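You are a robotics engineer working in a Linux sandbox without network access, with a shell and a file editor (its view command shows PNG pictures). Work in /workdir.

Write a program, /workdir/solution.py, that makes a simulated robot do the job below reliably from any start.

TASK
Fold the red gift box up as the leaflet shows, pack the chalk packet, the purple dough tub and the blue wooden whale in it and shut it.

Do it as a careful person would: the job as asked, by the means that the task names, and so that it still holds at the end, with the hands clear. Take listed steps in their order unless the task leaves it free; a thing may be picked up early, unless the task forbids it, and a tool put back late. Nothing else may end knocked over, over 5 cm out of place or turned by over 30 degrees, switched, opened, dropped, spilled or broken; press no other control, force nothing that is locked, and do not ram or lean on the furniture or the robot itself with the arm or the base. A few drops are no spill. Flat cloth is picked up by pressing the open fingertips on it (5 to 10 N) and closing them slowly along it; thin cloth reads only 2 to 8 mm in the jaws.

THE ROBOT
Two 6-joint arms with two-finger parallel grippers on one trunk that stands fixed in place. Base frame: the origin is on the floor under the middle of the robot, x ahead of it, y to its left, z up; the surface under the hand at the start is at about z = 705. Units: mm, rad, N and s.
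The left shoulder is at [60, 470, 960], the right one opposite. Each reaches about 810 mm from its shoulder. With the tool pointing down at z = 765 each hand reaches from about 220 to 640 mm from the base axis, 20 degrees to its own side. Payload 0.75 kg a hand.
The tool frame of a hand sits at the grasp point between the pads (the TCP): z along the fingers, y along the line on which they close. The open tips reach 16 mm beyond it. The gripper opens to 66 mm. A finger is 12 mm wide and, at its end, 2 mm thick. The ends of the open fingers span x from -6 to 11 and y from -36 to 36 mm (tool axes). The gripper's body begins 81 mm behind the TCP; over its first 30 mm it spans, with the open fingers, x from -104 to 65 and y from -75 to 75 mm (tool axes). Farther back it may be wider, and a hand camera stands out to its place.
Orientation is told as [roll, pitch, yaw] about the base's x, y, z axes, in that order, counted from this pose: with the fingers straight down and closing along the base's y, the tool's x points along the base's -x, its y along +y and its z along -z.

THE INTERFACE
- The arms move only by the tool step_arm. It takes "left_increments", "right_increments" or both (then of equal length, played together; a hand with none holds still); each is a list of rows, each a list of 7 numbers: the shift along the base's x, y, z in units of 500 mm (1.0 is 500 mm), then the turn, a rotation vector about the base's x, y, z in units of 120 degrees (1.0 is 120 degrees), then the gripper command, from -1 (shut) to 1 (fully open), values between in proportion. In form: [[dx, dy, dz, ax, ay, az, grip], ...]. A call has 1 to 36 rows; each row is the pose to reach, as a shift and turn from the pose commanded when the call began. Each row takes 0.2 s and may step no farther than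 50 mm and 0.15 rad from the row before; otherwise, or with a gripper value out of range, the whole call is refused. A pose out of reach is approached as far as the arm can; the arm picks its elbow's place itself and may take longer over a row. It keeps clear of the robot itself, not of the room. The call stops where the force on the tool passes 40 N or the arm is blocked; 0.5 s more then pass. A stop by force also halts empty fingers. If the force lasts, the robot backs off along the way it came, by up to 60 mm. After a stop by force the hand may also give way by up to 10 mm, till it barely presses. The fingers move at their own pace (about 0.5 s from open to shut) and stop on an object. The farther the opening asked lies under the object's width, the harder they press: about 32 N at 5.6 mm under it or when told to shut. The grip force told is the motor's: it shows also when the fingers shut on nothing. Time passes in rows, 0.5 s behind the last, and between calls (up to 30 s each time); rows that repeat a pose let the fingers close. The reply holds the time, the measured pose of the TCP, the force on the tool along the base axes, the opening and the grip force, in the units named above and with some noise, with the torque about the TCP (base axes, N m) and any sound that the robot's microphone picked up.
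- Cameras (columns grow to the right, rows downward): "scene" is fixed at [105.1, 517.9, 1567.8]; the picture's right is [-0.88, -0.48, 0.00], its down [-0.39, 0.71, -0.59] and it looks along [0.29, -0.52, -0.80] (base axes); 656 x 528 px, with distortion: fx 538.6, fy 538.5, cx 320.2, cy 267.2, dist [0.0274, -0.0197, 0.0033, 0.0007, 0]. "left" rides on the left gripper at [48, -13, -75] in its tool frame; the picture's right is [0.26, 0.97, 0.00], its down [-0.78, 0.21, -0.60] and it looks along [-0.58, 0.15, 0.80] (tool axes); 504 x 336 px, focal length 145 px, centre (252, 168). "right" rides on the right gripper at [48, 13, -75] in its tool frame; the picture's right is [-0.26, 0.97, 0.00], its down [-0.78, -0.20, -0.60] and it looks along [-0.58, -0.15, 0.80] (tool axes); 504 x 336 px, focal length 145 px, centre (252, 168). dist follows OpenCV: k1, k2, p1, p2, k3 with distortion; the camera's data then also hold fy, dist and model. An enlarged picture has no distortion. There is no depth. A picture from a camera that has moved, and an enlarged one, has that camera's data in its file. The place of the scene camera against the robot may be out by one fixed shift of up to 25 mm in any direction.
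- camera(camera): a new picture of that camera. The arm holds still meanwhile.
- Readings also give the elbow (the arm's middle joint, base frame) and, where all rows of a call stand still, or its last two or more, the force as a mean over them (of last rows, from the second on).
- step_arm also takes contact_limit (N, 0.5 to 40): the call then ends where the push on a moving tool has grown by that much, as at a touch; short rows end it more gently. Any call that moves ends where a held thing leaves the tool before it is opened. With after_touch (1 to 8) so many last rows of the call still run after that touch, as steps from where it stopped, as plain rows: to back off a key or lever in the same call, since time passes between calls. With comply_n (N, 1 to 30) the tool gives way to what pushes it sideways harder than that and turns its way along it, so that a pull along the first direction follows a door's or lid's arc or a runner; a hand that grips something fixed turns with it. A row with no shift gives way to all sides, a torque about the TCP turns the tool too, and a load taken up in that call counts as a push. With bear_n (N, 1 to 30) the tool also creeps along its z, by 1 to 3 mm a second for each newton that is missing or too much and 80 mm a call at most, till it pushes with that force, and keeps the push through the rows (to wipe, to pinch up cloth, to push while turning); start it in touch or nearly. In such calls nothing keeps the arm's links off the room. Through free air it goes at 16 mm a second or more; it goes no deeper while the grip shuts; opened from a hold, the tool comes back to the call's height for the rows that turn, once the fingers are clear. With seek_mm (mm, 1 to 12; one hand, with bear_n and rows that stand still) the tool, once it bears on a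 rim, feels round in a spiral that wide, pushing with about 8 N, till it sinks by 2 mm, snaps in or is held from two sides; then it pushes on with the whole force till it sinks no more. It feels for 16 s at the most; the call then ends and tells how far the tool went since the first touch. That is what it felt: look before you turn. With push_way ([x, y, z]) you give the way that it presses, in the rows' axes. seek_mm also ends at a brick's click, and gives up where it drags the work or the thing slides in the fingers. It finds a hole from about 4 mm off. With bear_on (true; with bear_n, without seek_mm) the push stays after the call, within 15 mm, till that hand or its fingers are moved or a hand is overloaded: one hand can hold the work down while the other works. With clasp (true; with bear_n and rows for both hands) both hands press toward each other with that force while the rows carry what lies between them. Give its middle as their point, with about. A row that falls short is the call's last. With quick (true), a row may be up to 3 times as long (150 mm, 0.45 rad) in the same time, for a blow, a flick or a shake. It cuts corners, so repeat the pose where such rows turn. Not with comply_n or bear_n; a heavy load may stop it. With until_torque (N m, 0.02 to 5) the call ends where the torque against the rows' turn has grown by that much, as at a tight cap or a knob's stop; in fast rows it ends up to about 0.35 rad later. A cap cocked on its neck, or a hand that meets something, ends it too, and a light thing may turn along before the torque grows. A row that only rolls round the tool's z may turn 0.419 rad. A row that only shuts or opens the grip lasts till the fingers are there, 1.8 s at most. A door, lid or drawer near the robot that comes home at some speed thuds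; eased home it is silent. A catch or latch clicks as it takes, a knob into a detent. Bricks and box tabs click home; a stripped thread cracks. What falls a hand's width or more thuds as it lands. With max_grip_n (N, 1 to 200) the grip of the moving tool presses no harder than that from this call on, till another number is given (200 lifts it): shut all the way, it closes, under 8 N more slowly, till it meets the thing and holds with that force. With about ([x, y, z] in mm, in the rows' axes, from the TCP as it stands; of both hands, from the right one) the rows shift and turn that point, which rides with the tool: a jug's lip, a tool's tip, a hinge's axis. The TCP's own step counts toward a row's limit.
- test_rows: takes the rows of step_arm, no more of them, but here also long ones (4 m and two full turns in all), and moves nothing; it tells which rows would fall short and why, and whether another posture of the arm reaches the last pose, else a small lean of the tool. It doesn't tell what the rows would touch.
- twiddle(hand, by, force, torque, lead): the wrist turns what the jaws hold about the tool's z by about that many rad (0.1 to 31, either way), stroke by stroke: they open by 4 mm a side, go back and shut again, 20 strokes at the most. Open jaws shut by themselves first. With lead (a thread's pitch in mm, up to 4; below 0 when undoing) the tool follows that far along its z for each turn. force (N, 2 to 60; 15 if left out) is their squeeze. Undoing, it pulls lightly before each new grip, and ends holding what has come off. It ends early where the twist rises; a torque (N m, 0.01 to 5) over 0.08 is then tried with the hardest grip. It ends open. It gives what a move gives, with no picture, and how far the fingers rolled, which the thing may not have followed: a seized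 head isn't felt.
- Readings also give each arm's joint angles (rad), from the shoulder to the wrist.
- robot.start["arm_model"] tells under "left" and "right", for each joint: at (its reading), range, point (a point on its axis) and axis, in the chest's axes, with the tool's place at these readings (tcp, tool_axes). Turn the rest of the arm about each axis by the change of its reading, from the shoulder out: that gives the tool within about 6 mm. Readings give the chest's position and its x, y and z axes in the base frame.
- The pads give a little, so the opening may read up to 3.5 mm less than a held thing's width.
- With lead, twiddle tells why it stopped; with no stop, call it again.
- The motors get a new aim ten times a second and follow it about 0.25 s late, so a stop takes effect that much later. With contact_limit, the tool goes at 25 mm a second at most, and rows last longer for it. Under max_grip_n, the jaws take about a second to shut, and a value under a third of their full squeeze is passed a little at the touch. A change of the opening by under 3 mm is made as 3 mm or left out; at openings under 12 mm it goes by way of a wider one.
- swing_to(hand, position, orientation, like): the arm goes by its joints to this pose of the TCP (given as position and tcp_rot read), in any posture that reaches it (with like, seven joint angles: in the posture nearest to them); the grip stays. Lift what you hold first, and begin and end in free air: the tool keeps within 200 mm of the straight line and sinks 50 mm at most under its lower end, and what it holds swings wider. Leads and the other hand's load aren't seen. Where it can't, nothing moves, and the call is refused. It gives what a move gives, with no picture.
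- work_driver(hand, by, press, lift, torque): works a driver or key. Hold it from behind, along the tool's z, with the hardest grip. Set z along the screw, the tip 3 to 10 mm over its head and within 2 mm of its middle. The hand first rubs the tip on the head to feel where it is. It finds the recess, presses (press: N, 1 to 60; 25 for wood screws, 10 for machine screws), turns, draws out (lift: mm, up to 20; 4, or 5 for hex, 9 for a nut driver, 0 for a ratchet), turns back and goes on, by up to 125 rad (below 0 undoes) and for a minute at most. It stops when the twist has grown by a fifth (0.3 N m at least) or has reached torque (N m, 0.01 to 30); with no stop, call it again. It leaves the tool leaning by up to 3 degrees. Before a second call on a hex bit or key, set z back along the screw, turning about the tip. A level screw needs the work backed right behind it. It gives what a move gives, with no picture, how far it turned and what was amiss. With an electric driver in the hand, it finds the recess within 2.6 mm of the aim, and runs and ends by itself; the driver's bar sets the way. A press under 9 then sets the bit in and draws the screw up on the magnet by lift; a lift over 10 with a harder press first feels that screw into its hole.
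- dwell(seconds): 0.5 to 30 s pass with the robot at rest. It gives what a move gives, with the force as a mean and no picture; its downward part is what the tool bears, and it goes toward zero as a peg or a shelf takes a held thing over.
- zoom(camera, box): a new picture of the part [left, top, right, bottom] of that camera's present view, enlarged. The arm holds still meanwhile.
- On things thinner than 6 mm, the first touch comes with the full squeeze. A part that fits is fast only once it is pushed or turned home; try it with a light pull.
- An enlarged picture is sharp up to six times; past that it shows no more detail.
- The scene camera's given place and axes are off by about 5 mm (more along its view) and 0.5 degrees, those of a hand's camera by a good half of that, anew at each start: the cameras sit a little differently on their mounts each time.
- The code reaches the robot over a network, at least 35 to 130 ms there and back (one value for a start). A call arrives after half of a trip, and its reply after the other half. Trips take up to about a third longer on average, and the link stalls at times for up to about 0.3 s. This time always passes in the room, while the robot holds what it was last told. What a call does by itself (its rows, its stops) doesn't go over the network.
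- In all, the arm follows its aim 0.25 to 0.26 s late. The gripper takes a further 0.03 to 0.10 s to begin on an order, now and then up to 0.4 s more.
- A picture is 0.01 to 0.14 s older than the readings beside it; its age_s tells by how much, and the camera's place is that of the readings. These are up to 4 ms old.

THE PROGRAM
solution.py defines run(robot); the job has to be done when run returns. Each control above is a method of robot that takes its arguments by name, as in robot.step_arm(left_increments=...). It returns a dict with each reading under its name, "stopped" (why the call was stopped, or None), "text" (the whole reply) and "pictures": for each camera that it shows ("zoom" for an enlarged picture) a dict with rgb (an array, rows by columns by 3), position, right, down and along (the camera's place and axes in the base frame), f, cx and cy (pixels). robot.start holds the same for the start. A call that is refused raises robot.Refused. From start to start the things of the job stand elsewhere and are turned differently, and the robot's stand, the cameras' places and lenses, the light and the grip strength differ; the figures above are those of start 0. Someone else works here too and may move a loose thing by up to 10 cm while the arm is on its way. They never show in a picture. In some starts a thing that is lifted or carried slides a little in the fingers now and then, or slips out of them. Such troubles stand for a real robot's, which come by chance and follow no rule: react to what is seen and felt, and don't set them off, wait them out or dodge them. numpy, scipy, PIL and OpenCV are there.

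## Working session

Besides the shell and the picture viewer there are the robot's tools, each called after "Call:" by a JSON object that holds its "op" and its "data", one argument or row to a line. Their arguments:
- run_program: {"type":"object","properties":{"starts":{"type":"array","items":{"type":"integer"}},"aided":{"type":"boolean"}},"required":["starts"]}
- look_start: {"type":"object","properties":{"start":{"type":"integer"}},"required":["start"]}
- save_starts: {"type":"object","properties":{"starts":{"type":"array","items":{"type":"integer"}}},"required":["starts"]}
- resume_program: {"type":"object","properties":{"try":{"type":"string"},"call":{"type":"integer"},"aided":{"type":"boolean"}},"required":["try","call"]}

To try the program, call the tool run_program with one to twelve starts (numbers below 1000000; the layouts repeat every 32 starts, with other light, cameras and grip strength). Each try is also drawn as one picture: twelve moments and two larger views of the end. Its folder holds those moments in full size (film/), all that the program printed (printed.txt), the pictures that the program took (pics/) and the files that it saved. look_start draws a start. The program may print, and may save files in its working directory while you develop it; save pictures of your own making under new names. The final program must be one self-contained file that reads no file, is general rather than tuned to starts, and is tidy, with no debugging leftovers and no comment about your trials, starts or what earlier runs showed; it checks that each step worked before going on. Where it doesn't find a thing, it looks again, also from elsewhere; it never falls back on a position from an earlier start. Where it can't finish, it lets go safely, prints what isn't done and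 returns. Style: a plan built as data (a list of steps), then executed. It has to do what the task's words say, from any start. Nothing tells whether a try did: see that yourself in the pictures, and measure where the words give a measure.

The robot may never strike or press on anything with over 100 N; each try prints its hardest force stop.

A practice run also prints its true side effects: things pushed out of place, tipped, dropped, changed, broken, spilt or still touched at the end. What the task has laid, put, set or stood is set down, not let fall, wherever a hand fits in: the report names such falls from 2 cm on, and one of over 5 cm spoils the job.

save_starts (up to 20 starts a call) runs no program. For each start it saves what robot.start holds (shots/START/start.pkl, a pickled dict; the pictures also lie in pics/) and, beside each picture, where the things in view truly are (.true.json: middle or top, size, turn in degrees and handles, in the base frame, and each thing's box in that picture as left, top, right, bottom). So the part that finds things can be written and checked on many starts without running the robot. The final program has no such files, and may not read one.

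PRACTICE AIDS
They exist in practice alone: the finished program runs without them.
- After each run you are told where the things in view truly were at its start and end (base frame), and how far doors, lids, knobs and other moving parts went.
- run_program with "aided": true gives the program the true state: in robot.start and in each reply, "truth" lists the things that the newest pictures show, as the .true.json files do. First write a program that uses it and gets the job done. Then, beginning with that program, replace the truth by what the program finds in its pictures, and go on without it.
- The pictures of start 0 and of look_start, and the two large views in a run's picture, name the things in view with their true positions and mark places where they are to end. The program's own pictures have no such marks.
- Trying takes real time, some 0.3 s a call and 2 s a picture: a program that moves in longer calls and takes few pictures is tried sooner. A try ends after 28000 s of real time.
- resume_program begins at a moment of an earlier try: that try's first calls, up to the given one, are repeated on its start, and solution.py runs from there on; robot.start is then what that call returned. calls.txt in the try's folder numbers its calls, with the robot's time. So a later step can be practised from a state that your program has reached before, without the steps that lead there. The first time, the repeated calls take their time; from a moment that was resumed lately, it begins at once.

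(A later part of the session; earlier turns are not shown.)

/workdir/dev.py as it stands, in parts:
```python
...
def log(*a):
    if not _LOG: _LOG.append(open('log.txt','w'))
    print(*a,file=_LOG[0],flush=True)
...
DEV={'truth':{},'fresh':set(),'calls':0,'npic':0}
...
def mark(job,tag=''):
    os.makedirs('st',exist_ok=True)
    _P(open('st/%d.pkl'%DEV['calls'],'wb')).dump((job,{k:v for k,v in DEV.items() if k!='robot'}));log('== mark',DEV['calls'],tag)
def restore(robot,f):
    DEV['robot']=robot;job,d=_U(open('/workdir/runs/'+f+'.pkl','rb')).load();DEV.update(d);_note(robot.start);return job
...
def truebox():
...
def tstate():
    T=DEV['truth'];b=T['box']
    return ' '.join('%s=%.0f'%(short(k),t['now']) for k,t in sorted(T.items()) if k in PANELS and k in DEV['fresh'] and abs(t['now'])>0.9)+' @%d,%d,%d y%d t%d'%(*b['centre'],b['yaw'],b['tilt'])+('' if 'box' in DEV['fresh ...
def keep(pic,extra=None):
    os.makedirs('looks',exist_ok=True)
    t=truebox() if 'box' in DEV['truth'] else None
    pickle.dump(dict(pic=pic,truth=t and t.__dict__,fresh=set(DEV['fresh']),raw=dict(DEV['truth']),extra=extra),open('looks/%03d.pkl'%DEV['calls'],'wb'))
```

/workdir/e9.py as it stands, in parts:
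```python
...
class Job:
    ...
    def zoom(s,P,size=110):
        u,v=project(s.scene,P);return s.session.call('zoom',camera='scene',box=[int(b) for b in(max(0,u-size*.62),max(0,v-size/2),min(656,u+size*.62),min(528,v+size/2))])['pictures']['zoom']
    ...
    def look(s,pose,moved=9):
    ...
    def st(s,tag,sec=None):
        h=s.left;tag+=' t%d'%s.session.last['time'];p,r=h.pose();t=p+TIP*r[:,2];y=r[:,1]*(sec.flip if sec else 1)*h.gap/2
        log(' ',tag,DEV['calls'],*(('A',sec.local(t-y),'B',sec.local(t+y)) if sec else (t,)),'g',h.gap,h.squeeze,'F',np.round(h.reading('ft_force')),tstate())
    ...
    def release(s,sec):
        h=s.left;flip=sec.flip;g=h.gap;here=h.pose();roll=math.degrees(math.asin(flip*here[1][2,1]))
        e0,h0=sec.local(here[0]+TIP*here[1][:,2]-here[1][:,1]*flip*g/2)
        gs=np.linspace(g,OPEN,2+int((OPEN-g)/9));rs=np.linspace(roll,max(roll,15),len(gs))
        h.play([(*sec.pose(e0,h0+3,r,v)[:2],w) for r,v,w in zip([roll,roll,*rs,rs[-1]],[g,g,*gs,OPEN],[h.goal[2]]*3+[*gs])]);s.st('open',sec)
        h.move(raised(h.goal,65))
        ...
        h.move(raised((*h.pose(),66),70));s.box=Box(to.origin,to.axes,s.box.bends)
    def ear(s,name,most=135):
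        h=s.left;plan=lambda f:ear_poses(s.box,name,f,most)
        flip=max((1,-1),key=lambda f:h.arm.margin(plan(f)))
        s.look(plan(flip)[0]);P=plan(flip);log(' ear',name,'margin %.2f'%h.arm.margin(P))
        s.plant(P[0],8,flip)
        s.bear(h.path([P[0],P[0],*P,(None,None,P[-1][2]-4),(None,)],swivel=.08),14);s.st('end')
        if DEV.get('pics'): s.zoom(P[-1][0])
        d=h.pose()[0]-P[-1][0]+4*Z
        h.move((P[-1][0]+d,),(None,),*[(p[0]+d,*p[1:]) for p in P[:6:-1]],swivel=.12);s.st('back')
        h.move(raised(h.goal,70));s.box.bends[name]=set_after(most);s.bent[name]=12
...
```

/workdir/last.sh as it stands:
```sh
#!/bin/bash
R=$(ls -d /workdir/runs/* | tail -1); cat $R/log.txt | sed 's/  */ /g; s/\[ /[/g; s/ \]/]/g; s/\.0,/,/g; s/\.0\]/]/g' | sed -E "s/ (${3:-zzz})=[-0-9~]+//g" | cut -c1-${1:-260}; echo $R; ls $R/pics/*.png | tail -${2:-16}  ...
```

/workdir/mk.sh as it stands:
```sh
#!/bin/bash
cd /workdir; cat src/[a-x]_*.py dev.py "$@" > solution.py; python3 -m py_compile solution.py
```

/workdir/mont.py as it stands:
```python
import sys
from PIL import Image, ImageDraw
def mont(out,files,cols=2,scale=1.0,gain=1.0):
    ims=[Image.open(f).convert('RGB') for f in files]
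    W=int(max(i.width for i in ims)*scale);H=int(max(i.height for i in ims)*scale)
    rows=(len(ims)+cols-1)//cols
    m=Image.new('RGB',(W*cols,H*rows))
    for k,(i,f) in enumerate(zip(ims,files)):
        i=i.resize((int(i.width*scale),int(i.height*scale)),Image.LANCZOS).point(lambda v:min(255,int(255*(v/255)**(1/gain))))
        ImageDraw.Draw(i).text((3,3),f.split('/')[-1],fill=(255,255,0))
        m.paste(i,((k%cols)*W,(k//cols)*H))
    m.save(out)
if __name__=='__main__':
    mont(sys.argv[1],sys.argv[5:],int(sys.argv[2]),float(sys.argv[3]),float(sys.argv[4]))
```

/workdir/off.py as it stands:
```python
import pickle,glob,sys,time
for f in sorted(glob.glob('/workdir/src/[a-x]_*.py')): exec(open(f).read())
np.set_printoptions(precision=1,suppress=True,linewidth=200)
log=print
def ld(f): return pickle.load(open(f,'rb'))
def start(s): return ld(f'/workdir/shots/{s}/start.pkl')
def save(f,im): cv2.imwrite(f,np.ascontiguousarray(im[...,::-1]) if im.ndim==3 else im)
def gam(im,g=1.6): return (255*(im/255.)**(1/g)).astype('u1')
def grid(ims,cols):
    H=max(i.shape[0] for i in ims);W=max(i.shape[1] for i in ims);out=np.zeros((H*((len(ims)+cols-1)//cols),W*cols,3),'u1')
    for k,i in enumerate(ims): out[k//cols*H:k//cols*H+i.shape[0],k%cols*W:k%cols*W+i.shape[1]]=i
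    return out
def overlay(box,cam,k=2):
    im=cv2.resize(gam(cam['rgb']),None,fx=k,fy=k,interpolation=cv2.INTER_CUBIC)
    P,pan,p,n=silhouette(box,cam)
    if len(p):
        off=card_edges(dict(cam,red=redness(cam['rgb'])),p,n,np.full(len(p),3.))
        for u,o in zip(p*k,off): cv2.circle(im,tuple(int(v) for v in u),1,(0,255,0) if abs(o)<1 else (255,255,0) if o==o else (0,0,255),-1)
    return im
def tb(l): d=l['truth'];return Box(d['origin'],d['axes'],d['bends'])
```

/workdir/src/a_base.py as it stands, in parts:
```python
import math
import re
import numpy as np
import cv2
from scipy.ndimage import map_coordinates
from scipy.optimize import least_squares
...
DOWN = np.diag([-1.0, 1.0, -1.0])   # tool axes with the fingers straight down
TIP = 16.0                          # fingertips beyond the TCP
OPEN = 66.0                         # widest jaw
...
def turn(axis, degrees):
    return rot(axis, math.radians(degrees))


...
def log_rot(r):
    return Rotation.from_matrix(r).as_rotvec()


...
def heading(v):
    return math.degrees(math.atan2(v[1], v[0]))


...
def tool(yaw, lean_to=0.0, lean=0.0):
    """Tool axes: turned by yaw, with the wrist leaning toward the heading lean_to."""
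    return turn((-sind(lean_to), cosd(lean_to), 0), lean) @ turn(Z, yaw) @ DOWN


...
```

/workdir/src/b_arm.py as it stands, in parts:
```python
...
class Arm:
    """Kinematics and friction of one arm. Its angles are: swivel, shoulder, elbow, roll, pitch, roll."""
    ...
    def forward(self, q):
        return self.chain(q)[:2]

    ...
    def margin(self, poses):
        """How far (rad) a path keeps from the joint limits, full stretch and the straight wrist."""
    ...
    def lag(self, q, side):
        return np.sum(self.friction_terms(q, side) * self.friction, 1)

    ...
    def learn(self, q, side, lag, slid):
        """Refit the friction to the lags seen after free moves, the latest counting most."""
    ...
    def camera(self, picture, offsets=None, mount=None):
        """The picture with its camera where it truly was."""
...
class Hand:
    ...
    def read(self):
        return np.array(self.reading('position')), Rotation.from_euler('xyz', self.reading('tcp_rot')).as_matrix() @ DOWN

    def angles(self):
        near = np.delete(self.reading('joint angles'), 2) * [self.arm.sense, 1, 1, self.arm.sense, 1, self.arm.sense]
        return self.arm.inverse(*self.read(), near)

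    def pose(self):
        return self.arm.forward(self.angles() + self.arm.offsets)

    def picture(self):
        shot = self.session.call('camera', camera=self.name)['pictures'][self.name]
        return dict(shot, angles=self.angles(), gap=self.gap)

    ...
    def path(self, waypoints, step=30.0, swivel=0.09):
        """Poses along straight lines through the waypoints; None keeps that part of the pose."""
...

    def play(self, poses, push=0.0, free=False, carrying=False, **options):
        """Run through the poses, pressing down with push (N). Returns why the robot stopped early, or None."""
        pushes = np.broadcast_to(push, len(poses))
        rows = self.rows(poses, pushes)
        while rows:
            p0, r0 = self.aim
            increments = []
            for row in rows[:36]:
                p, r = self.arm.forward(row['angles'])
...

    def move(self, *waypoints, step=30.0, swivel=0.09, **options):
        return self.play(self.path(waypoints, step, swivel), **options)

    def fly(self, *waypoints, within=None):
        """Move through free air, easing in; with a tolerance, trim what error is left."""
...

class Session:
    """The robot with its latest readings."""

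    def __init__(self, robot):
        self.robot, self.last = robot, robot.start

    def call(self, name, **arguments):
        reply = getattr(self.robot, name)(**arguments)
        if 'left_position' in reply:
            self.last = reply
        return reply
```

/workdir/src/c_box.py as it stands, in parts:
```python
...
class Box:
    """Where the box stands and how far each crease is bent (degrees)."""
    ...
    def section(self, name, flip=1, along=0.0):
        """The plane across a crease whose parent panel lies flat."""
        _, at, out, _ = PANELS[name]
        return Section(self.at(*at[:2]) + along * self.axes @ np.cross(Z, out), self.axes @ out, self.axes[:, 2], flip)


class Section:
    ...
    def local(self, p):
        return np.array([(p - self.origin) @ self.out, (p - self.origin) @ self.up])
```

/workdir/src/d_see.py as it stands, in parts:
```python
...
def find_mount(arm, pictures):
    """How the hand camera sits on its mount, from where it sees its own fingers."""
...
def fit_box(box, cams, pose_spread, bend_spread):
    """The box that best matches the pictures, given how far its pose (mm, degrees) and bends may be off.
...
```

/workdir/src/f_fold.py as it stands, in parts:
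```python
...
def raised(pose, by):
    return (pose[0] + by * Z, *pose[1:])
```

Call:
{"op": "resume_program", "data": {
  "try": "048_start21",
  "call": 337,
  "aided": true
}}

```text
start 21: the program ran to its end; ended at 715 s after 7 calls; force stops 0; side effects: gift box lid is still touched; picture: runs/049_start21/film.png
truly, at the start (base frame, mm): red gift box middle [464.0, 389.0, 706.0], turned 176.0 degrees; chalk packet middle [569.0, -102.0, 720.0], turned -81.0 degrees; red gift box inside top [464.0, 388.0, 708.0], turned 176.0 degrees; purple dough tub middle [484.0, -118.0, 725.0], turned -86.0 degrees; blue wooden whale middle [400.0, -109.0, 720.0], turned -94.0 degrees; tray of presents middle [483.0, -108.0, 712.0], turned -86.0 degrees; red gift box lid middle [451.0, 191.0, 706.0], turned to 0.0 degrees (shut 90.0, open 0.0); red gift box right lid wing middle [344.0, 195.0, 706.0], turned to 0.0 degrees (shut 90.0, open 0.0); red gift box back wall middle [457.0, 287.0, 706.0], turned to -0.0 degrees (shut 90.0, open 0.0); red gift box lid flap middle [444.0, 98.0, 706.0], turned to 0.0 degrees (shut 90.0, open 0.0); red gift box right back ear middle [341.0, 296.0, 706.0], turned to 0.0 degrees (shut 90.0, open 0.0); red gift box left lid wing middle [557.0, 180.0, 706.0], turned to 0.0 degrees (shut 90.0, open 0.0); red gift box left back ear middle [574.0, 280.0, 706.0], turned to 0.0 degrees (shut 90.0, open 0.0); red gift box right side middle [348.0, 397.0, 706.0], turned to 0.0 degrees (shut 90.0, open 0.0); middle birch drawer middle [481.0, -178.0, 591.0], slid to 0.0 (shut 0.0, open 304.0); blue cylinder block middle [708.0, -93.0, 724.0], turned -73.0 degrees
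truly, at the end (base frame, mm): red gift box middle [421.0, 379.0, 762.0], turned -175.0 degrees; chalk packet middle [569.0, -102.0, 720.0], turned -81.0 degrees; red gift box inside top [421.0, 377.0, 764.0], turned -175.0 degrees; purple dough tub middle [484.0, -118.0, 725.0], turned -86.0 degrees; blue wooden whale middle [400.0, -109.0, 720.0], turned -94.0 degrees; red gift box left lid wing middle [533.0, 187.0, 786.0], turned to 85.5 degrees (shut 90.0, open 0.0); red gift box lid middle [442.0, 182.0, 780.0], turned to -4.9 degrees (shut 90.0, open 0.0); red gift box lid flap middle [451.0, 90.0, 781.0], turned to 0.3 degrees (shut 90.0, open 0.0); red gift box left back ear middle [498.0, 307.0, 790.0], turned to 68.1 degrees (shut 90.0, open 0.0); red gift box back wall middle [433.0, 278.0, 776.0], turned to -2.6 degrees (shut 90.0, open 0.0); red gift box right lid wing middle [353.0, 170.0, 812.0], turned to 71.2 degrees (shut 90.0, open 0.0); red gift box right back ear middle [370.0, 298.0, 809.0], turned to 75.5 degrees (shut 90.0, open 0.0); red gift box left side middle [515.0, 391.0, 773.0], turned to 89.3 degrees (shut 90.0, open 0.0); left birch drawer middle [481.0, 244.0, 591.0], slid to 0.0 (shut 0.0, open 304.0); blue stacking ring middle [685.0, 30.0, 714.0], turned -90.0 degrees; red gift box right side middle [334.0, 374.0, 801.0], turned to 89.2 degrees (shut 90.0, open 0.0)
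truly, parts that move: red gift box lid turns from 90 (shut) to 0 (open) degrees: 0 at the start, -4.9 to 0.1 on the way, -4.9 at the end; red gift box right lid wing turns from 90 (shut) to 0 (open) degrees: 0 at the start, 0 to 71.5 on the way, 71.2 at the end; red gift box back wall turns from 90 (shut) to 0 (open) degrees: -0 at the start, -2.6 to 0.1 on the way, -2.6 at the end; red gift box lid flap turns from 90 (shut) to 0 (open) degrees: 0 at the start, 0 to 0.3 on the way, 0.3 at the end; red gift box right back ear turns from 90 (shut) to 0 (open) degrees: 0 at the start, 0 to 75.6 on the way, 75.5 at the end; red gift box left lid wing turns from 90 (shut) to 0 (open) degrees: 0 at the start, 0 to 154.9 on the way, 85.5 at the end; red gift box left back ear turns from 90 (shut) to 0 (open) degrees: 0 at the start, 0 to 68.1 on the way, 68.1 at the end; red gift box right side turns from 90 (shut) to 0 (open) degrees: 0 at the start, 0 to 89.3 on the way, 89.2 at the end
```

```bash
cd /workdir; ./last.sh 200 4 'lbe|rbe|fw|iw|wt|ls|rs|lfe|rfe'; python3 mont.py v/m.png 2 0.8 1.6 $(ls runs/049_start21/pics/*zoom.png | tail -4)
```

```text
lbe=68 llw=86 rlw=71 @418,384,707 y-174 t0
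bw=-1 llw=86 l=-3 rlw=71 @419,380,718 y-174 t6
bw=-2 llw=86 l=-5 rlw=71 @420,379,739 y-174 t11
bw=-3 llw=86 l=-5 rlw=71 @421,379,762 y-175 t12
/workdir/runs/049_start21
399_zoom 401_zoom 403_zoom 405_zoom 
```

View /workdir/v/m.png

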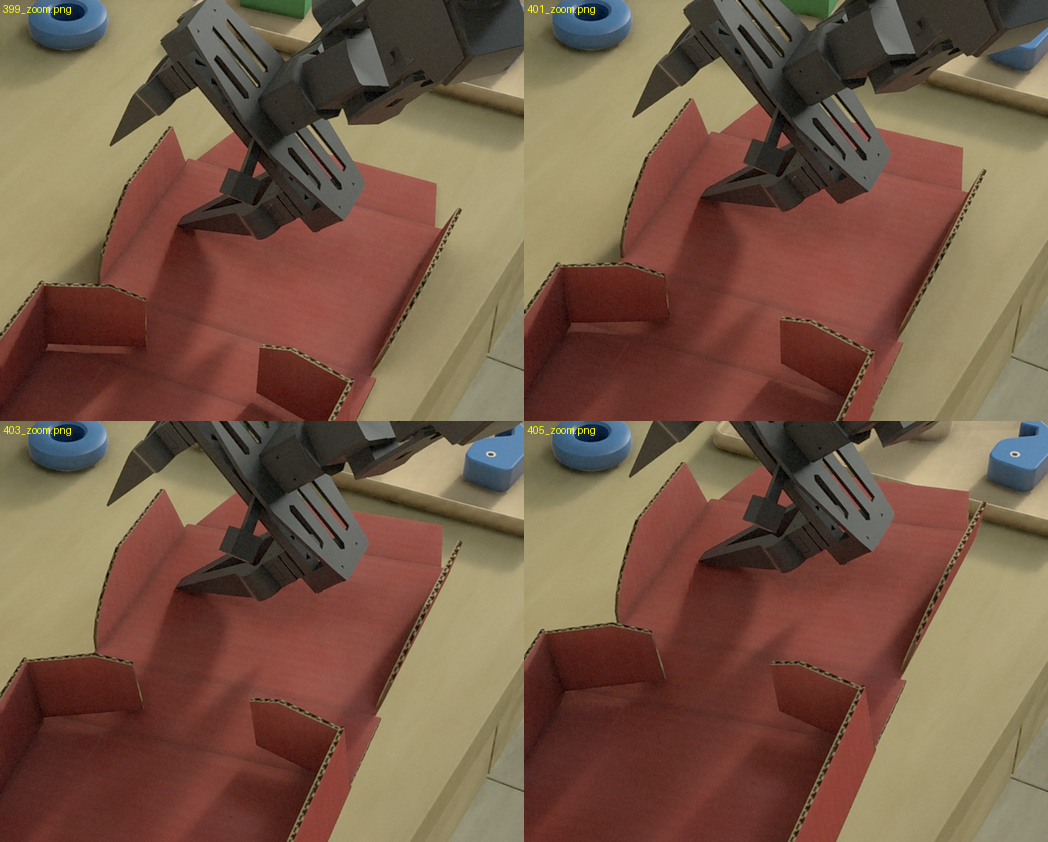

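```bash
cd /workdir; cat > r.py <<'E'
def run(robot):
    s=restore(robot,'047_start21/st/311');h=s.left;s.session.last=robot.start
    p,r=h.read();h.aim=(p+3*Z,r);h.goal=(*h.pose(),66)
    s.zoom(np.array([450,200,760]),150)
    T=truebox();s.box=Box(T.origin+(13,-1.5,0),T.axes,T.bends)
    flip=1 if r[2,1]>0 else -1;sec=s.box.section('left lid wing',flip);s.st('start',sec)
    here=h.pose();e0,h0=sec.local(here[0]+TIP*here[1][:,2]-here[1][:,1]*flip*33)
    r0=47
    for roll in(35,20,5):
        h.play(h.path([sec.pose(e0,3,r,66) for r in np.linspace(r0,roll,5)],swivel=.05),8);s.st('rolled',sec);r0=roll
        h.move(sec.pose(e0,22,roll,66));s.zoom(np.array([450,200,760]),150);s.st('up',sec)
        if DEV['truth']['box']['centre'][2]<709: break
        h.move(sec.pose(e0,4,roll,66))
E
./mk.sh e9.py r.py
```

```text
(no output)
```

Call:
{"op": "resume_program", "data": {
  "try": "048_start21",
  "call": 337,
  "aided": true
}}

```text
start 21: the program ran to its end; ended at 715 s after 4 calls; force stops 0; side effects: none; picture: runs/050_start21/film.png
truly, at the start (base frame, mm): red gift box middle [464.0, 389.0, 706.0], turned 176.0 degrees; chalk packet middle [569.0, -102.0, 720.0], turned -81.0 degrees; red gift box inside top [464.0, 388.0, 708.0], turned 176.0 degrees; purple dough tub middle [484.0, -118.0, 725.0], turned -86.0 degrees; blue wooden whale middle [400.0, -109.0, 720.0], turned -94.0 degrees; tray of presents middle [483.0, -108.0, 712.0], turned -86.0 degrees; red gift box lid middle [451.0, 191.0, 706.0], turned to 0.0 degrees (shut 90.0, open 0.0); red gift box right lid wing middle [344.0, 195.0, 706.0], turned to 0.0 degrees (shut 90.0, open 0.0); red gift box back wall middle [457.0, 287.0, 706.0], turned to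 -0.0 degrees (shut 90.0, open 0.0); red gift box lid flap middle [444.0, 98.0, 706.0], turned to 0.0 degrees (shut 90.0, open 0.0); red gift box right back ear middle [341.0, 296.0, 706.0], turned to 0.0 degrees (shut 90.0, open 0.0); red gift box left lid wing middle [557.0, 180.0, 706.0], turned to 0.0 degrees (shut 90.0, open 0.0); red gift box left back ear middle [574.0, 280.0, 706.0], turned to 0.0 degrees (shut 90.0, open 0.0); red gift box right side middle [348.0, 397.0, 706.0], turned to 0.0 degrees (shut 90.0, open 0.0); middle birch drawer middle [481.0, -178.0, 591.0], slid to 0.0 (shut 0.0, open 304.0); blue cylinder block middle [708.0, -93.0, 724.0], turned -73.0 degrees
truly, at the end (base frame, mm): red gift box middle [420.0, 383.0, 707.0], turned -174.0 degrees; chalk packet middle [569.0, -102.0, 720.0], turned -81.0 degrees; red gift box inside top [420.0, 381.0, 708.0], turned -174.0 degrees; purple dough tub middle [484.0, -118.0, 725.0], turned -86.0 degrees; blue wooden whale middle [400.0, -109.0, 720.0], turned -94.0 degrees; red gift box left lid wing middle [527.0, 190.0, 726.0], turned to 85.6 degrees (shut 90.0, open 0.0); red gift box lid middle [439.0, 185.0, 706.0], turned to 0.0 degrees (shut 90.0, open 0.0); red gift box lid flap middle [448.0, 93.0, 707.0], turned to 0.3 degrees (shut 90.0, open 0.0); red gift box left back ear middle [493.0, 306.0, 732.0], turned to 68.1 degrees (shut 90.0, open 0.0); red gift box back wall middle [429.0, 281.0, 707.0], turned to -0.0 degrees (shut 90.0, open 0.0); red gift box right lid wing middle [346.0, 172.0, 725.0], turned to 71.2 degrees (shut 90.0, open 0.0); left birch drawer middle [481.0, 244.0, 591.0], slid to 0.0 (shut 0.0, open 304.0); red gift box right back ear middle [363.0, 297.0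, 732.0], turned to 75.5 degrees (shut 90.0, open 0.0); red gift box left side middle [511.0, 392.0, 732.0], turned to 89.3 degrees (shut 90.0, open 0.0); blue stacking ring middle [685.0, 30.0, 714.0], turned -90.0 degrees; green stacking ring middle [765.0, 85.0, 714.0], turned -90.0 degrees
truly, parts that move: red gift box lid turns from 90 (shut) to 0 (open) degrees: 0 at the start, 0 to 0.1 on the way, 0 at the end; red gift box right lid wing turns from 90 (shut) to 0 (open) degrees: 0 at the start, 0 to 71.2 on the way, 71.2 at the end; red gift box back wall turns from 90 (shut) to 0 (open) degrees: -0 at the start, -0 to -0 on the way, -0 at the end; red gift box lid flap turns from 90 (shut) to 0 (open) degrees: 0 at the start, 0 to 0.3 on the way, 0.3 at the end; red gift box right back ear turns from 90 (shut) to 0 (open) degrees: 0 at the start, 0 to 75.5 on the way, 75.5 at the end; red gift box left lid wing turns from 90 (shut) to 0 (open) degrees: 0 at the start, 0 to 85.6 on the way, 85.6 at the end; red gift box left back ear turns from 90 (shut) to 0 (open) degrees: 0 at the start, 0 to 68.1 on the way, 68.1 at the end; red gift box right side turns from 90 (shut) to 0 (open) degrees: 0 at the start, 0 to 0 on the way, 0 at the end
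```

```bash
cd /workdir; ./last.sh 200 4 'lbe|rbe|fw|iw|wt|ls|rs|lfe|rfe'
```

```text
 start t711 312 A [-20.8 4.] B [24.5 52.2] g 66.1 0.1 F [-1. 1. 1.] llw=86 rlw=71 @418,384,707 y-174 t0
 rolled t713 313 A [-17.5 6.3] B [36.4 44.5] g 66.1 0.1 F [-2. 2. 1.] llw=86 rlw=71 @420,383,707 y-174 t0
 up t714 315 A [-16.3 28.3] B [37.4 66.9] g 66.1 0.0 F [3. -1. -2.] llw=86 rlw=71 @420,383,707 y-174 t0
/workdir/runs/050_start21
400_zoom 403_zoom 
```

```bash
cd /workdir; ls runs/0[2-5]*/looks/*.pkl | wc -l; cat > t.py <<'E'
from off import *
st=start(21);arm=Arm(st,'left')
ims=[]
for f in ['047_start21/looks/314','048_start21/looks/385','047_start21/looks/284','048_start21/looks/368']:
    l=ld('runs/'+f+'.pkl');arm.offsets=l['extra']['off'];arm.mount=l['extra']['mount'];cam=arm.camera(l['pic'])
    T=tb(l);T.origin+=(13,-1,0);print(f,l['fresh'])
    ims.append(overlay(T,cam,1.4))
save('v/m.png',grid(ims,2))
E
python3 t.py
```

```text
100
047_start21/looks/314 {'blue stacking ring', 'lid', 'red cube block', 'inside', 'green stacking ring', 'purple dough tub', 'box', 'left lid wing', 'lid flap', 'back wall', 'right lid wing', 'blue wooden whale', 'left side', 'right back ear', 'left back ear', 'chalk packet'}
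048_start21/looks/385 {'lid', 'right side', 'blue stacking ring', 'box', 'purple dough tub', 'inside', 'chalk packet', 'left lid wing', 'lid flap', 'back wall', 'right lid wing', 'blue wooden whale', 'right back ear', 'left back ear', 'tray of presents', 'left birch drawer'}
047_start21/looks/284 {'lid', 'right side', 'box', 'purple dough tub', 'chalk packet', 'left lid wing', 'lid flap', 'back wall', 'wall top', 'right lid wing', 'blue wooden whale', 'left side', 'right back ear', 'left back ear', 'tray of presents', 'left birch drawer'}
048_start21/looks/368 {'lid', 'blue stacking ring', 'box', 'purple dough tub', 'inside', 'chalk packet', 'left lid wing', 'lid flap', 'back wall', 'right lid wing', 'blue wooden whale', 'left side', 'right back ear', 'left back ear', 'tray of presents', 'left birch drawer'}
```

View /workdir/v/m.png

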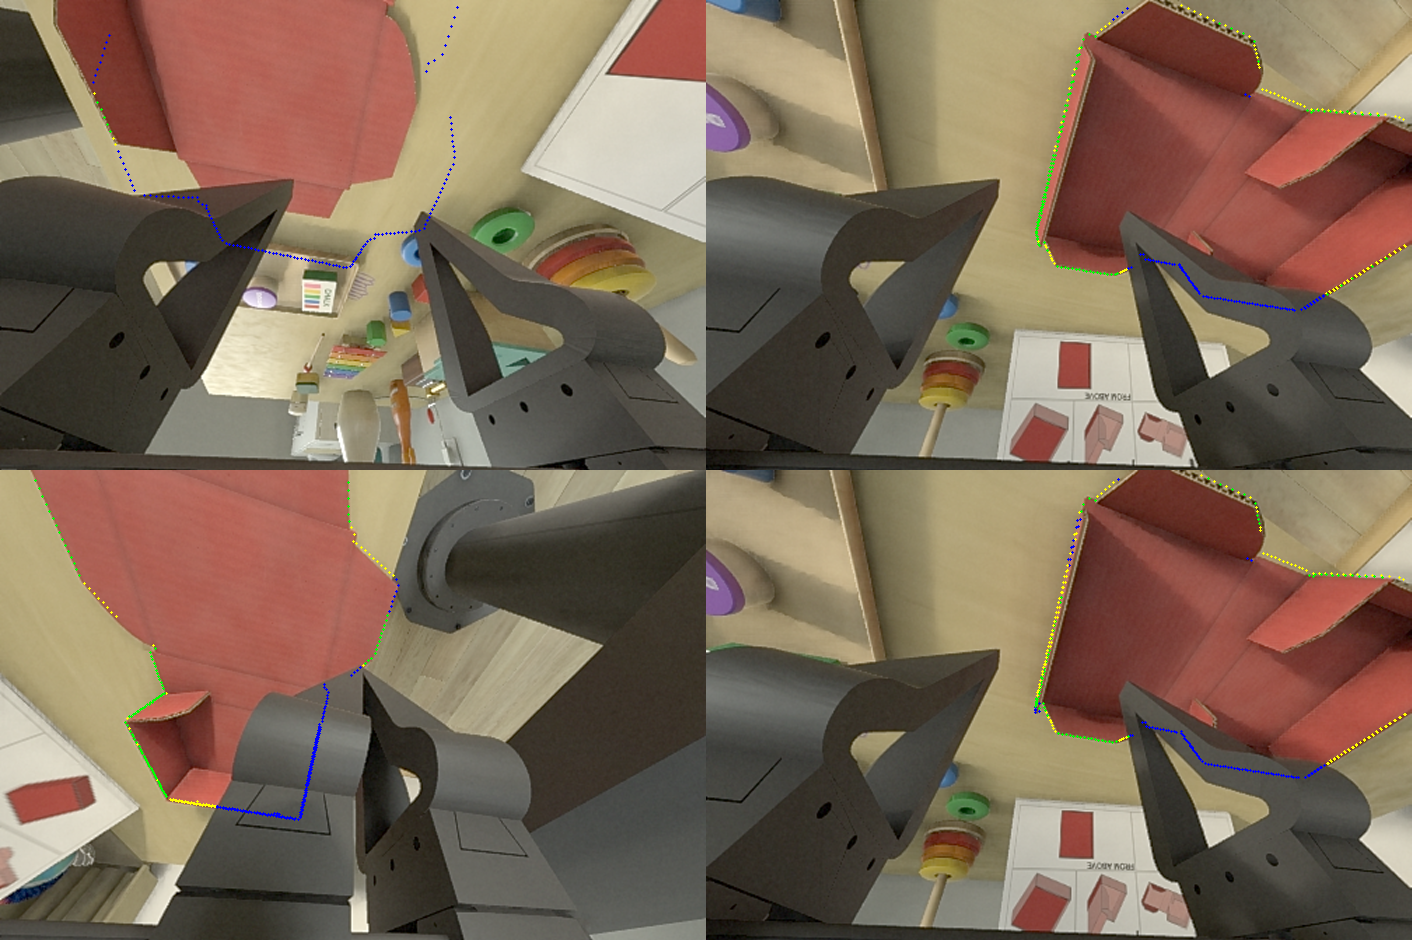

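```bash
cd /workdir; cat > t.py <<'E'
from off import *
st=start(21);arm=Arm(st,'left')
ims=[]
for f in ['047_start21/looks/314','048_start21/looks/385','048_start21/looks/368','048_start21/looks/314']:
    l=ld('runs/'+f+'.pkl');arm.offsets=l['extra']['off'];arm.mount=l['extra']['mount'];cam=arm.camera(l['pic'])
    T=tb(l);T.origin+=(13,-1,0);print(f,l['pic']['position'],l['pic'].get('age_s'),np.degrees(l['pic']['angles']),T.origin)
    for tilt in(.4,1.2):
        b,d,q=fit_box(T,[cam],[4,4,2.5,tilt,tilt,1.3],l['extra']['bent']);print(b.origin-T.origin,np.degrees(log_rot(b.axes@T.axes.T)),q,{k:round(b.bends[k]-T.bends[k]) for k in d})
        if '385' in f: ims.append(overlay(b,cam,1.4))
save('v/m.png',grid(ims,2))
E
python3 t.py; sed -n '311,314p' runs/047_start21/calls.txt; cat runs/047_start21/pics/371_left.json | head -c 600
```

```text
047_start21/looks/314 [527.8 191.8 878.4] 0.086 [-33.7  83.5   6.2  -0.5  99.7  51.2] [459.2 338.5 705. ]
[-0.7  1.1 -0.3] [ 0.  -0.  -0.1] 0.035211267605633804 {'right lid wing': 1}
[-0.9  1.1 -0.2] [ 0.3  0.  -0.2] 0.035211267605633804 {'right lid wing': 0}
048_start21/looks/385 [393.8 100.8 896.6] 0.112 [-43.   55.3  57.    1.8  73.8 -52.3] [415.  384.9 705. ]
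[-2.6 12.8 -3.3] [-0.1 -0.2  0.6] 0.47005988023952094 {'right lid wing': 2, 'left lid wing': -1, 'lid flap': -7}
[-1.7 13.1 -4. ] [ 0.2 -1.4  0.4] 0.4807121661721068 {'right lid wing': 1, 'left lid wing': -1, 'lid flap': -8}
048_start21/looks/368 [400.4 104.6 898. ] 0.109 [-42.1  55.9  55.6   1.5  74.7 -50.7] [419.2 387.6 705. ]
[-0.9  6.5 -0.6] [ 0.1 -0.1  0.2] 0.5555555555555556 {'right lid wing': 3, 'left lid wing': 0, 'lid flap': 8}
[-0.8  6.6 -0.7] [ 0.1 -0.2  0.2] 0.5679012345679012 {'right lid wing': 3, 'left lid wing': 0, 'lid flap': 8}
048_start21/looks/314 [460.1 284.3 888.2] 0.115 [ -20.1   37.3   91.1    1.2   57.1 -115.4] [459.4 338.5 705. ]
[ 0.6  3.2 -2.5] [ 0.3 -0.  -0.1] 0.7222222222222222 {'right lid wing': 0}
[ 0.5  3.2 -2.5] [ 0.6 -0.1 -0.2] 0.7222222222222222 {'right lid wing': 0}
311 650.0 s step_arm
312 652.1 s step_arm
313 655.5 s swing_to
314 655.6 s camera
{"position": [527.8, 191.8, 878.4], "right": [0.9326, 0.3454, -0.104], "down": [0.3505, -0.7994, 0.4879], "along": [0.0854, -0.4916, -0.8667], "f": 144.6, "cx": 252.0, "cy": 168.0, "age_s": 0.086}
```

```bash
cd /workdir; python3 - <<'E'
s=open('src/b_arm.py').read()
a=s.index("    def play(self, poses");b=s.index("    def move(self, *waypoints")
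s=s[:a]+'''    def increment(self, row):
        (p0, r0), (p, r) = self.aim, self.arm.forward(row['angles'])
        return [*((p - p0) / 500).tolist(), *(log_rot(r @ r0.T) / math.radians(120)).tolist(),
                float(np.clip(2 * row['goal'][2] / OPEN - 1, -1, 1))]

    def arrive(self, row):
        self.aim, self.goal, self.arm.side = self.arm.forward(row['angles']), row['goal'], row['side']

    def halt(self, before, gap, why):
        """Take note of where a stop has left the hand."""
        self.arm.side = np.clip(self.arm.side + (self.angles() - before) / 0.001, -1, 1)
        self.goal = (*self.pose(), gap)
        self.aim = self.arm.forward(self.angles() + self.arm.lag(self.angles(), self.arm.side) * ('measured one' not in why))

    def play(self, poses, push=0.0, free=False, carrying=False, **options):
        """Run through the poses, pressing down with push (N). Returns why the robot stopped early, or None."""
        pushes = np.broadcast_to(push, len(poses))
        rows = self.rows(poses, pushes)
        while rows:
            increments = list(takewhile(lambda v: np.linalg.norm(v[3:6]) < 1, map(self.increment, rows[:36])))
            last, before = rows[len(increments) - 1], self.angles()
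            stopped = self.session.call('step_arm', **{f'{self.name}_increments': increments}, **options)['stopped']
            if stopped:
                at = re.search(r'row (\\d+)', stopped)
                last = rows[min(int(at[1]), len(increments)) - 1] if at else last
                self.halt(before, last['goal'][2], stopped)
                if carrying or 'left the tool' not in stopped:
                    return stopped
                rest = last['index'] + 1        # card that slides out of the jaws is no reason to stop
                return self.play(poses[rest:], pushes[rest:], **options)
            self.arrive(last)
            rows = rows[len(increments):]
            if free:
                self.arm.learn(self.angles(), last['side'], last['angles'] - self.angles(), last['slid'])
        return None

'''+s[b:]
s=s.replace('''class Session:''','''def play_together(tracks):
    """Run both hands through their poses, which lie close together, in step. Returns why they stopped early, or None."""
    session = next(iter(tracks)).session
    rows = {hand: hand.rows(poses, np.zeros(len(poses))) for hand, poses in tracks.items()}
    count = max(map(len, rows.values()))
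    for first in range(0, count, 36):
        part = {hand: (own + own[-1:] * count)[first:min(count, first + 36)] for hand, own in rows.items()}
        before = {hand: hand.angles() for hand in tracks}
        stopped = session.call('step_arm', **{f'{hand.name}_increments': [hand.increment(row) for row in own]
                                              for hand, own in part.items()})['stopped']
        for hand, own in part.items():
            hand.halt(before[hand], own[-1]['goal'][2], stopped) if stopped else hand.arrive(own[-1])
        if stopped:
            return stopped
    return None


class Session:''')
s=s.replace("""        shot = self.session.call('camera'""","""        self.session.call('dwell', seconds=0.5)
        shot = self.session.call('camera'""")
open('src/b_arm.py','w').write(s)
s=open('src/a_base.py').read()
s=s.replace("import re\n","import re\nfrom itertools import takewhile\n\n")
open('src/a_base.py','w').write(s)
s=open('e9.py').read()
s=s.replace("rs=np.linspace(roll,max(roll,15),len(gs))","rs=np.linspace(roll,max(roll-15,15),len(gs))")
s=s.replace("    def ear(s,name","""    def slide(s,x,y,yaw,name):
        h=s.left;to=Box([x,y,s.box.origin[2]],turn(Z,yaw))
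        def plan(flip): return [b.section(name,flip).pose(0,25,0,g,0) for b,g in((s.box,40),(to,0))]
        flip=max((1,-1),key=lambda f:h.arm.margin(plan(f)))
        s.look(plan(flip)[0]);P=plan(flip);log(' slide margin %.2f'%h.arm.margin(P))
        h.fly(raised(P[0],50),P[0],within=1.5)
        h.move((None,None,0),(None,),(None,),max_grip_n=20);s.st('gripped')
        h.move(raised((*P[0][:2],0),1.5),raised(P[1],1.5),(None,),step=15,swivel=.05);s.st('slid')
        h.move((None,None,40),(None,),raised((*P[1][:2],40),60));s.box=Box(to.origin,to.axes,s.box.bends)
    def calibrate2(s,h,P):
        arm=h.arm;seen=[];spread=np.radians([1.5,1.5,1.5,2,2.5,2]);home=heading(arm.shoulder-P);box=s.box
        for k,(d,yaw,to,lean) in enumerate([(190,0,0,10),(140,60,50,25),(130,100,-40,15),(120,20,0,35),(120,-50,-60,30),(110,-90,120,10),(100,-20,30,40)]):
            for more in range(0,50,5):
                r=tool(0,home,more)@DOWN.T@tool(home+180+yaw,home+to,lean);p=P-d*r[:,2]
                if arm.margin([(p,r)])>.12: break
            h.fly((p,r,OPEN));pic=h.picture();keep(pic,dict(hand=h.name))
            if k==0: arm.mount=find_mount(arm,[pic])
            b,_,q=fit_box(box,[arm.camera(pic)],[20,20,15,3,3,3] if k<1 else [8,8,5,2,2,2],{})
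            p,r=h.pose();seen.append((pic['angles'],(p-b.origin)@b.axes,b.axes.T@r))
            def misfit(x):
                out=[x[:6]/spread,(x[6:8]-s.box.origin[:2])/10];R=turn(Z,x[8]);T=np.array([x[6],x[7],705])
                for a,p,r in seen:
                    Q,S=arm.forward(a+x[:6]);out+=[(T+R@p-Q)/1.5,log_rot(R@r@S.T)/.006]
                return np.concatenate(out)
            r=least_squares(misfit,np.r_[arm.offsets,box.origin[:2],heading(box.axes[:,0])],loss='soft_l1');x=r.x
            arm.offsets=x[:6];box=Box([x[6],x[7],705],turn(Z,x[8]),box.bends);h.goal=(*h.pose(),OPEN)
            log('cal',more,'%.2f'%q,np.degrees(x[:6]),x[6:],np.abs(r.fun[8:]).mean().round(2))
        return box
    def ear(s,name""")
open('e9.py','w').write(s)
E
cat > r.py <<'E'
def run(robot):
    s=restore(robot,'048_start21/st/392');h=s.left
    s.slide(413,283,180,'right side')
    s.look(s.box.section('front wall',1).pose(-60,0,0,66) if h.arm.margin([s.box.section('front wall',1).pose(-60,100,0,66)])>0.2 else s.box.section('front wall',-1).pose(-60,0,0,66))
    h.move(raised(h.goal,60),(s.box.at(0,-200,200),))
    s.rbox=s.calibrate2(s.right,s.box.at(0,220));log(tstate());mark(s,'done')
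E
./mk.sh e9.py r.py
```

```text
(no output)
```

Call:
{"op": "resume_program", "data": {
  "try": "048_start21",
  "call": 392,
  "aided": true
}}

```text
start 21: the program ran to its end; ended at 970 s after 36 calls; force stops 0; side effects: none; picture: runs/051_start21/film.png
truly, at the start (base frame, mm): red gift box middle [464.0, 389.0, 706.0], turned 176.0 degrees; chalk packet middle [569.0, -102.0, 720.0], turned -81.0 degrees; red gift box inside top [464.0, 388.0, 708.0], turned 176.0 degrees; purple dough tub middle [484.0, -118.0, 725.0], turned -86.0 degrees; blue wooden whale middle [400.0, -109.0, 720.0], turned -94.0 degrees; tray of presents middle [483.0, -108.0, 712.0], turned -86.0 degrees; red gift box lid middle [451.0, 191.0, 706.0], turned to 0.0 degrees (shut 90.0, open 0.0); red gift box right lid wing middle [344.0, 195.0, 706.0], turned to 0.0 degrees (shut 90.0, open 0.0); red gift box back wall middle [457.0, 287.0, 706.0], turned to -0.0 degrees (shut 90.0, open 0.0); red gift box lid flap middle [444.0, 98.0, 706.0], turned to 0.0 degrees (shut 90.0, open 0.0); red gift box right back ear middle [341.0, 296.0, 706.0], turned to 0.0 degrees (shut 90.0, open 0.0); red gift box left lid wing middle [557.0, 180.0, 706.0], turned to 0.0 degrees (shut 90.0, open 0.0); red gift box left back ear middle [574.0, 280.0, 706.0], turned to 0.0 degrees (shut 90.0, open 0.0); red gift box right side middle [348.0, 397.0, 706.0], turned to 0.0 degrees (shut 90.0, open 0.0); middle birch drawer middle [481.0, -178.0, 591.0], slid to 0.0 (shut 0.0, open 304.0); blue cylinder block middle [708.0, -93.0, 724.0], turned -73.0 degrees
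truly, at the end (base frame, mm): red gift box middle [399.0, 286.0, 707.0], turned -179.0 degrees; chalk packet middle [569.0, -102.0, 720.0], turned -81.0 degrees; red gift box inside top [399.0, 284.0, 708.0], turned -179.0 degrees; purple dough tub middle [484.0, -118.0, 725.0], turned -86.0 degrees; blue wooden whale middle [400.0, -109.0, 720.0], turned -94.0 degrees; red gift box lid flap middle [404.0, 18.0, 727.0], turned to 96.5 degrees (shut 90.0, open 0.0); red gift box lid middle [403.0, 87.0, 706.0], turned to 0.1 degrees (shut 90.0, open 0.0); red gift box left lid wing middle [491.0, 85.0, 726.0], turned to 85.5 degrees (shut 90.0, open 0.0); red gift box right lid wing middle [309.0, 82.0, 725.0], turned to 70.7 degrees (shut 90.0, open 0.0); tray of presents middle [483.0, -108.0, 712.0], turned -86.0 degrees; red gift box back wall middle [401.0, 184.0, 707.0], turned to -0.2 degrees (shut 90.0, open 0.0); red gift box wall top middle [398.0, 360.0, 758.0], turned to 90.3 degrees (shut 90.0, open 0.0); red gift box left back ear middle [466.0, 203.0, 732.0], turned to 67.8 degrees (shut 90.0, open 0.0); red gift box front wall middle [398.0, 363.0, 732.0], turned to 89.4 degrees (shut 90.0, open 0.0); red gift box right back ear middle [336.0, 204.0, 732.0], turned to 75.2 degrees (shut 90.0, open 0.0); red gift box inner wall middle [398.0, 356.0, 732.0], turned to 88.9 degrees (shut 90.0, open 0.0)
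truly, parts that move: red gift box lid turns from 90 (shut) to 0 (open) degrees: 0 at the start, -4.8 to 0.2 on the way, 0.1 at the end; red gift box right lid wing turns from 90 (shut) to 0 (open) degrees: 0 at the start, 0 to 71.2 on the way, 70.7 at the end; red gift box back wall turns from 90 (shut) to 0 (open) degrees: -0 at the start, -2.4 to -0 on the way, -0.2 at the end; red gift box lid flap turns from 90 (shut) to 0 (open) degrees: 0 at the start, 0 to 160.7 on the way, 96.5 at the end; red gift box right back ear turns from 90 (shut) to 0 (open) degrees: 0 at the start, 0 to 75.5 on the way, 75.2 at the end; red gift box left lid wing turns from 90 (shut) to 0 (open) degrees: 0 at the start, 0 to 108.3 on the way, 85.5 at the end; red gift box left back ear turns from 90 (shut) to 0 (open) degrees: 0 at the start, 0 to 68.1 on the way, 67.8 at the end; red gift box right side turns from 90 (shut) to 0 (open) degrees: 0 at the start, 0 to 89.2 on the way, 89.2 at the end
```

```bash
cd /workdir; ./last.sh 200 9 'lbe|rbe|fw|iw|wt|ls|rs|lfe|rfe'
```

```text
look 396 0.51 [15.4 2. -1.8] -0.4 rlw=71~2 llw=86~2 lf=86~10 | rlw=71 @399,384,707 y-173 t0
 slide margin 0.73
 gripped t923 400 [322.1 370.9 729.] g 2.2 22.8 F [1. 0. -0.] rlw=71 @400,384,707 y-173 t0
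 slid t925 401 [320.3 282.7 730.4] g 2.0 23.1 F [-3. 1. 2.] rlw=71 @399,286,707 y-179 t1
look 406 0.66 [13. 0.1 -1.2] -0.2 rlw=71~2 llw=86~2 lf=86~10 | llw=86 @399,286,707 y-179 t0
cal 0 0.51 [0.2 -1.1 -0. 0.7 1. -0.6] [417.1 301.9 -184.2] 0.07
cal 0 0.68 [0.5 -1.1 -0.1 -0. 0.9 0.2] [417.7 297.3 175.4] 1.27
cal 0 0.49 [0.1 -1.1 0.1 0. 1.8 -1.5] [414.7 292.2 176.6] 1.37
cal 0 0.58 [-0.6 -0.8 -0.6 0.1 2.1 -4.3] [411.6 288.4 178.8] 1.61
cal 0 0.38 [-0.6 -1.5 0.7 0.2 1.6 -5.1] [409.7 283.7 179.4] 1.81
cal 20 0.47 [-0.8 -1. -0. 0.4 1.5 -5.9] [411.5 288. 179.9] 2.44
cal 0 0.49 [-0.7 -1.6 1.2 0.2 1.1 -4.7] [412.1 288. 178.9] 2.43
fw=89 llw=86 lf=96 rlw=71 @399,286,707 y-179 t0
== mark 428 done
/workdir/runs/051_start21
463_left 473_left 477_right 480_right 483_right 486_right 490_right 493_right 496_right 
```

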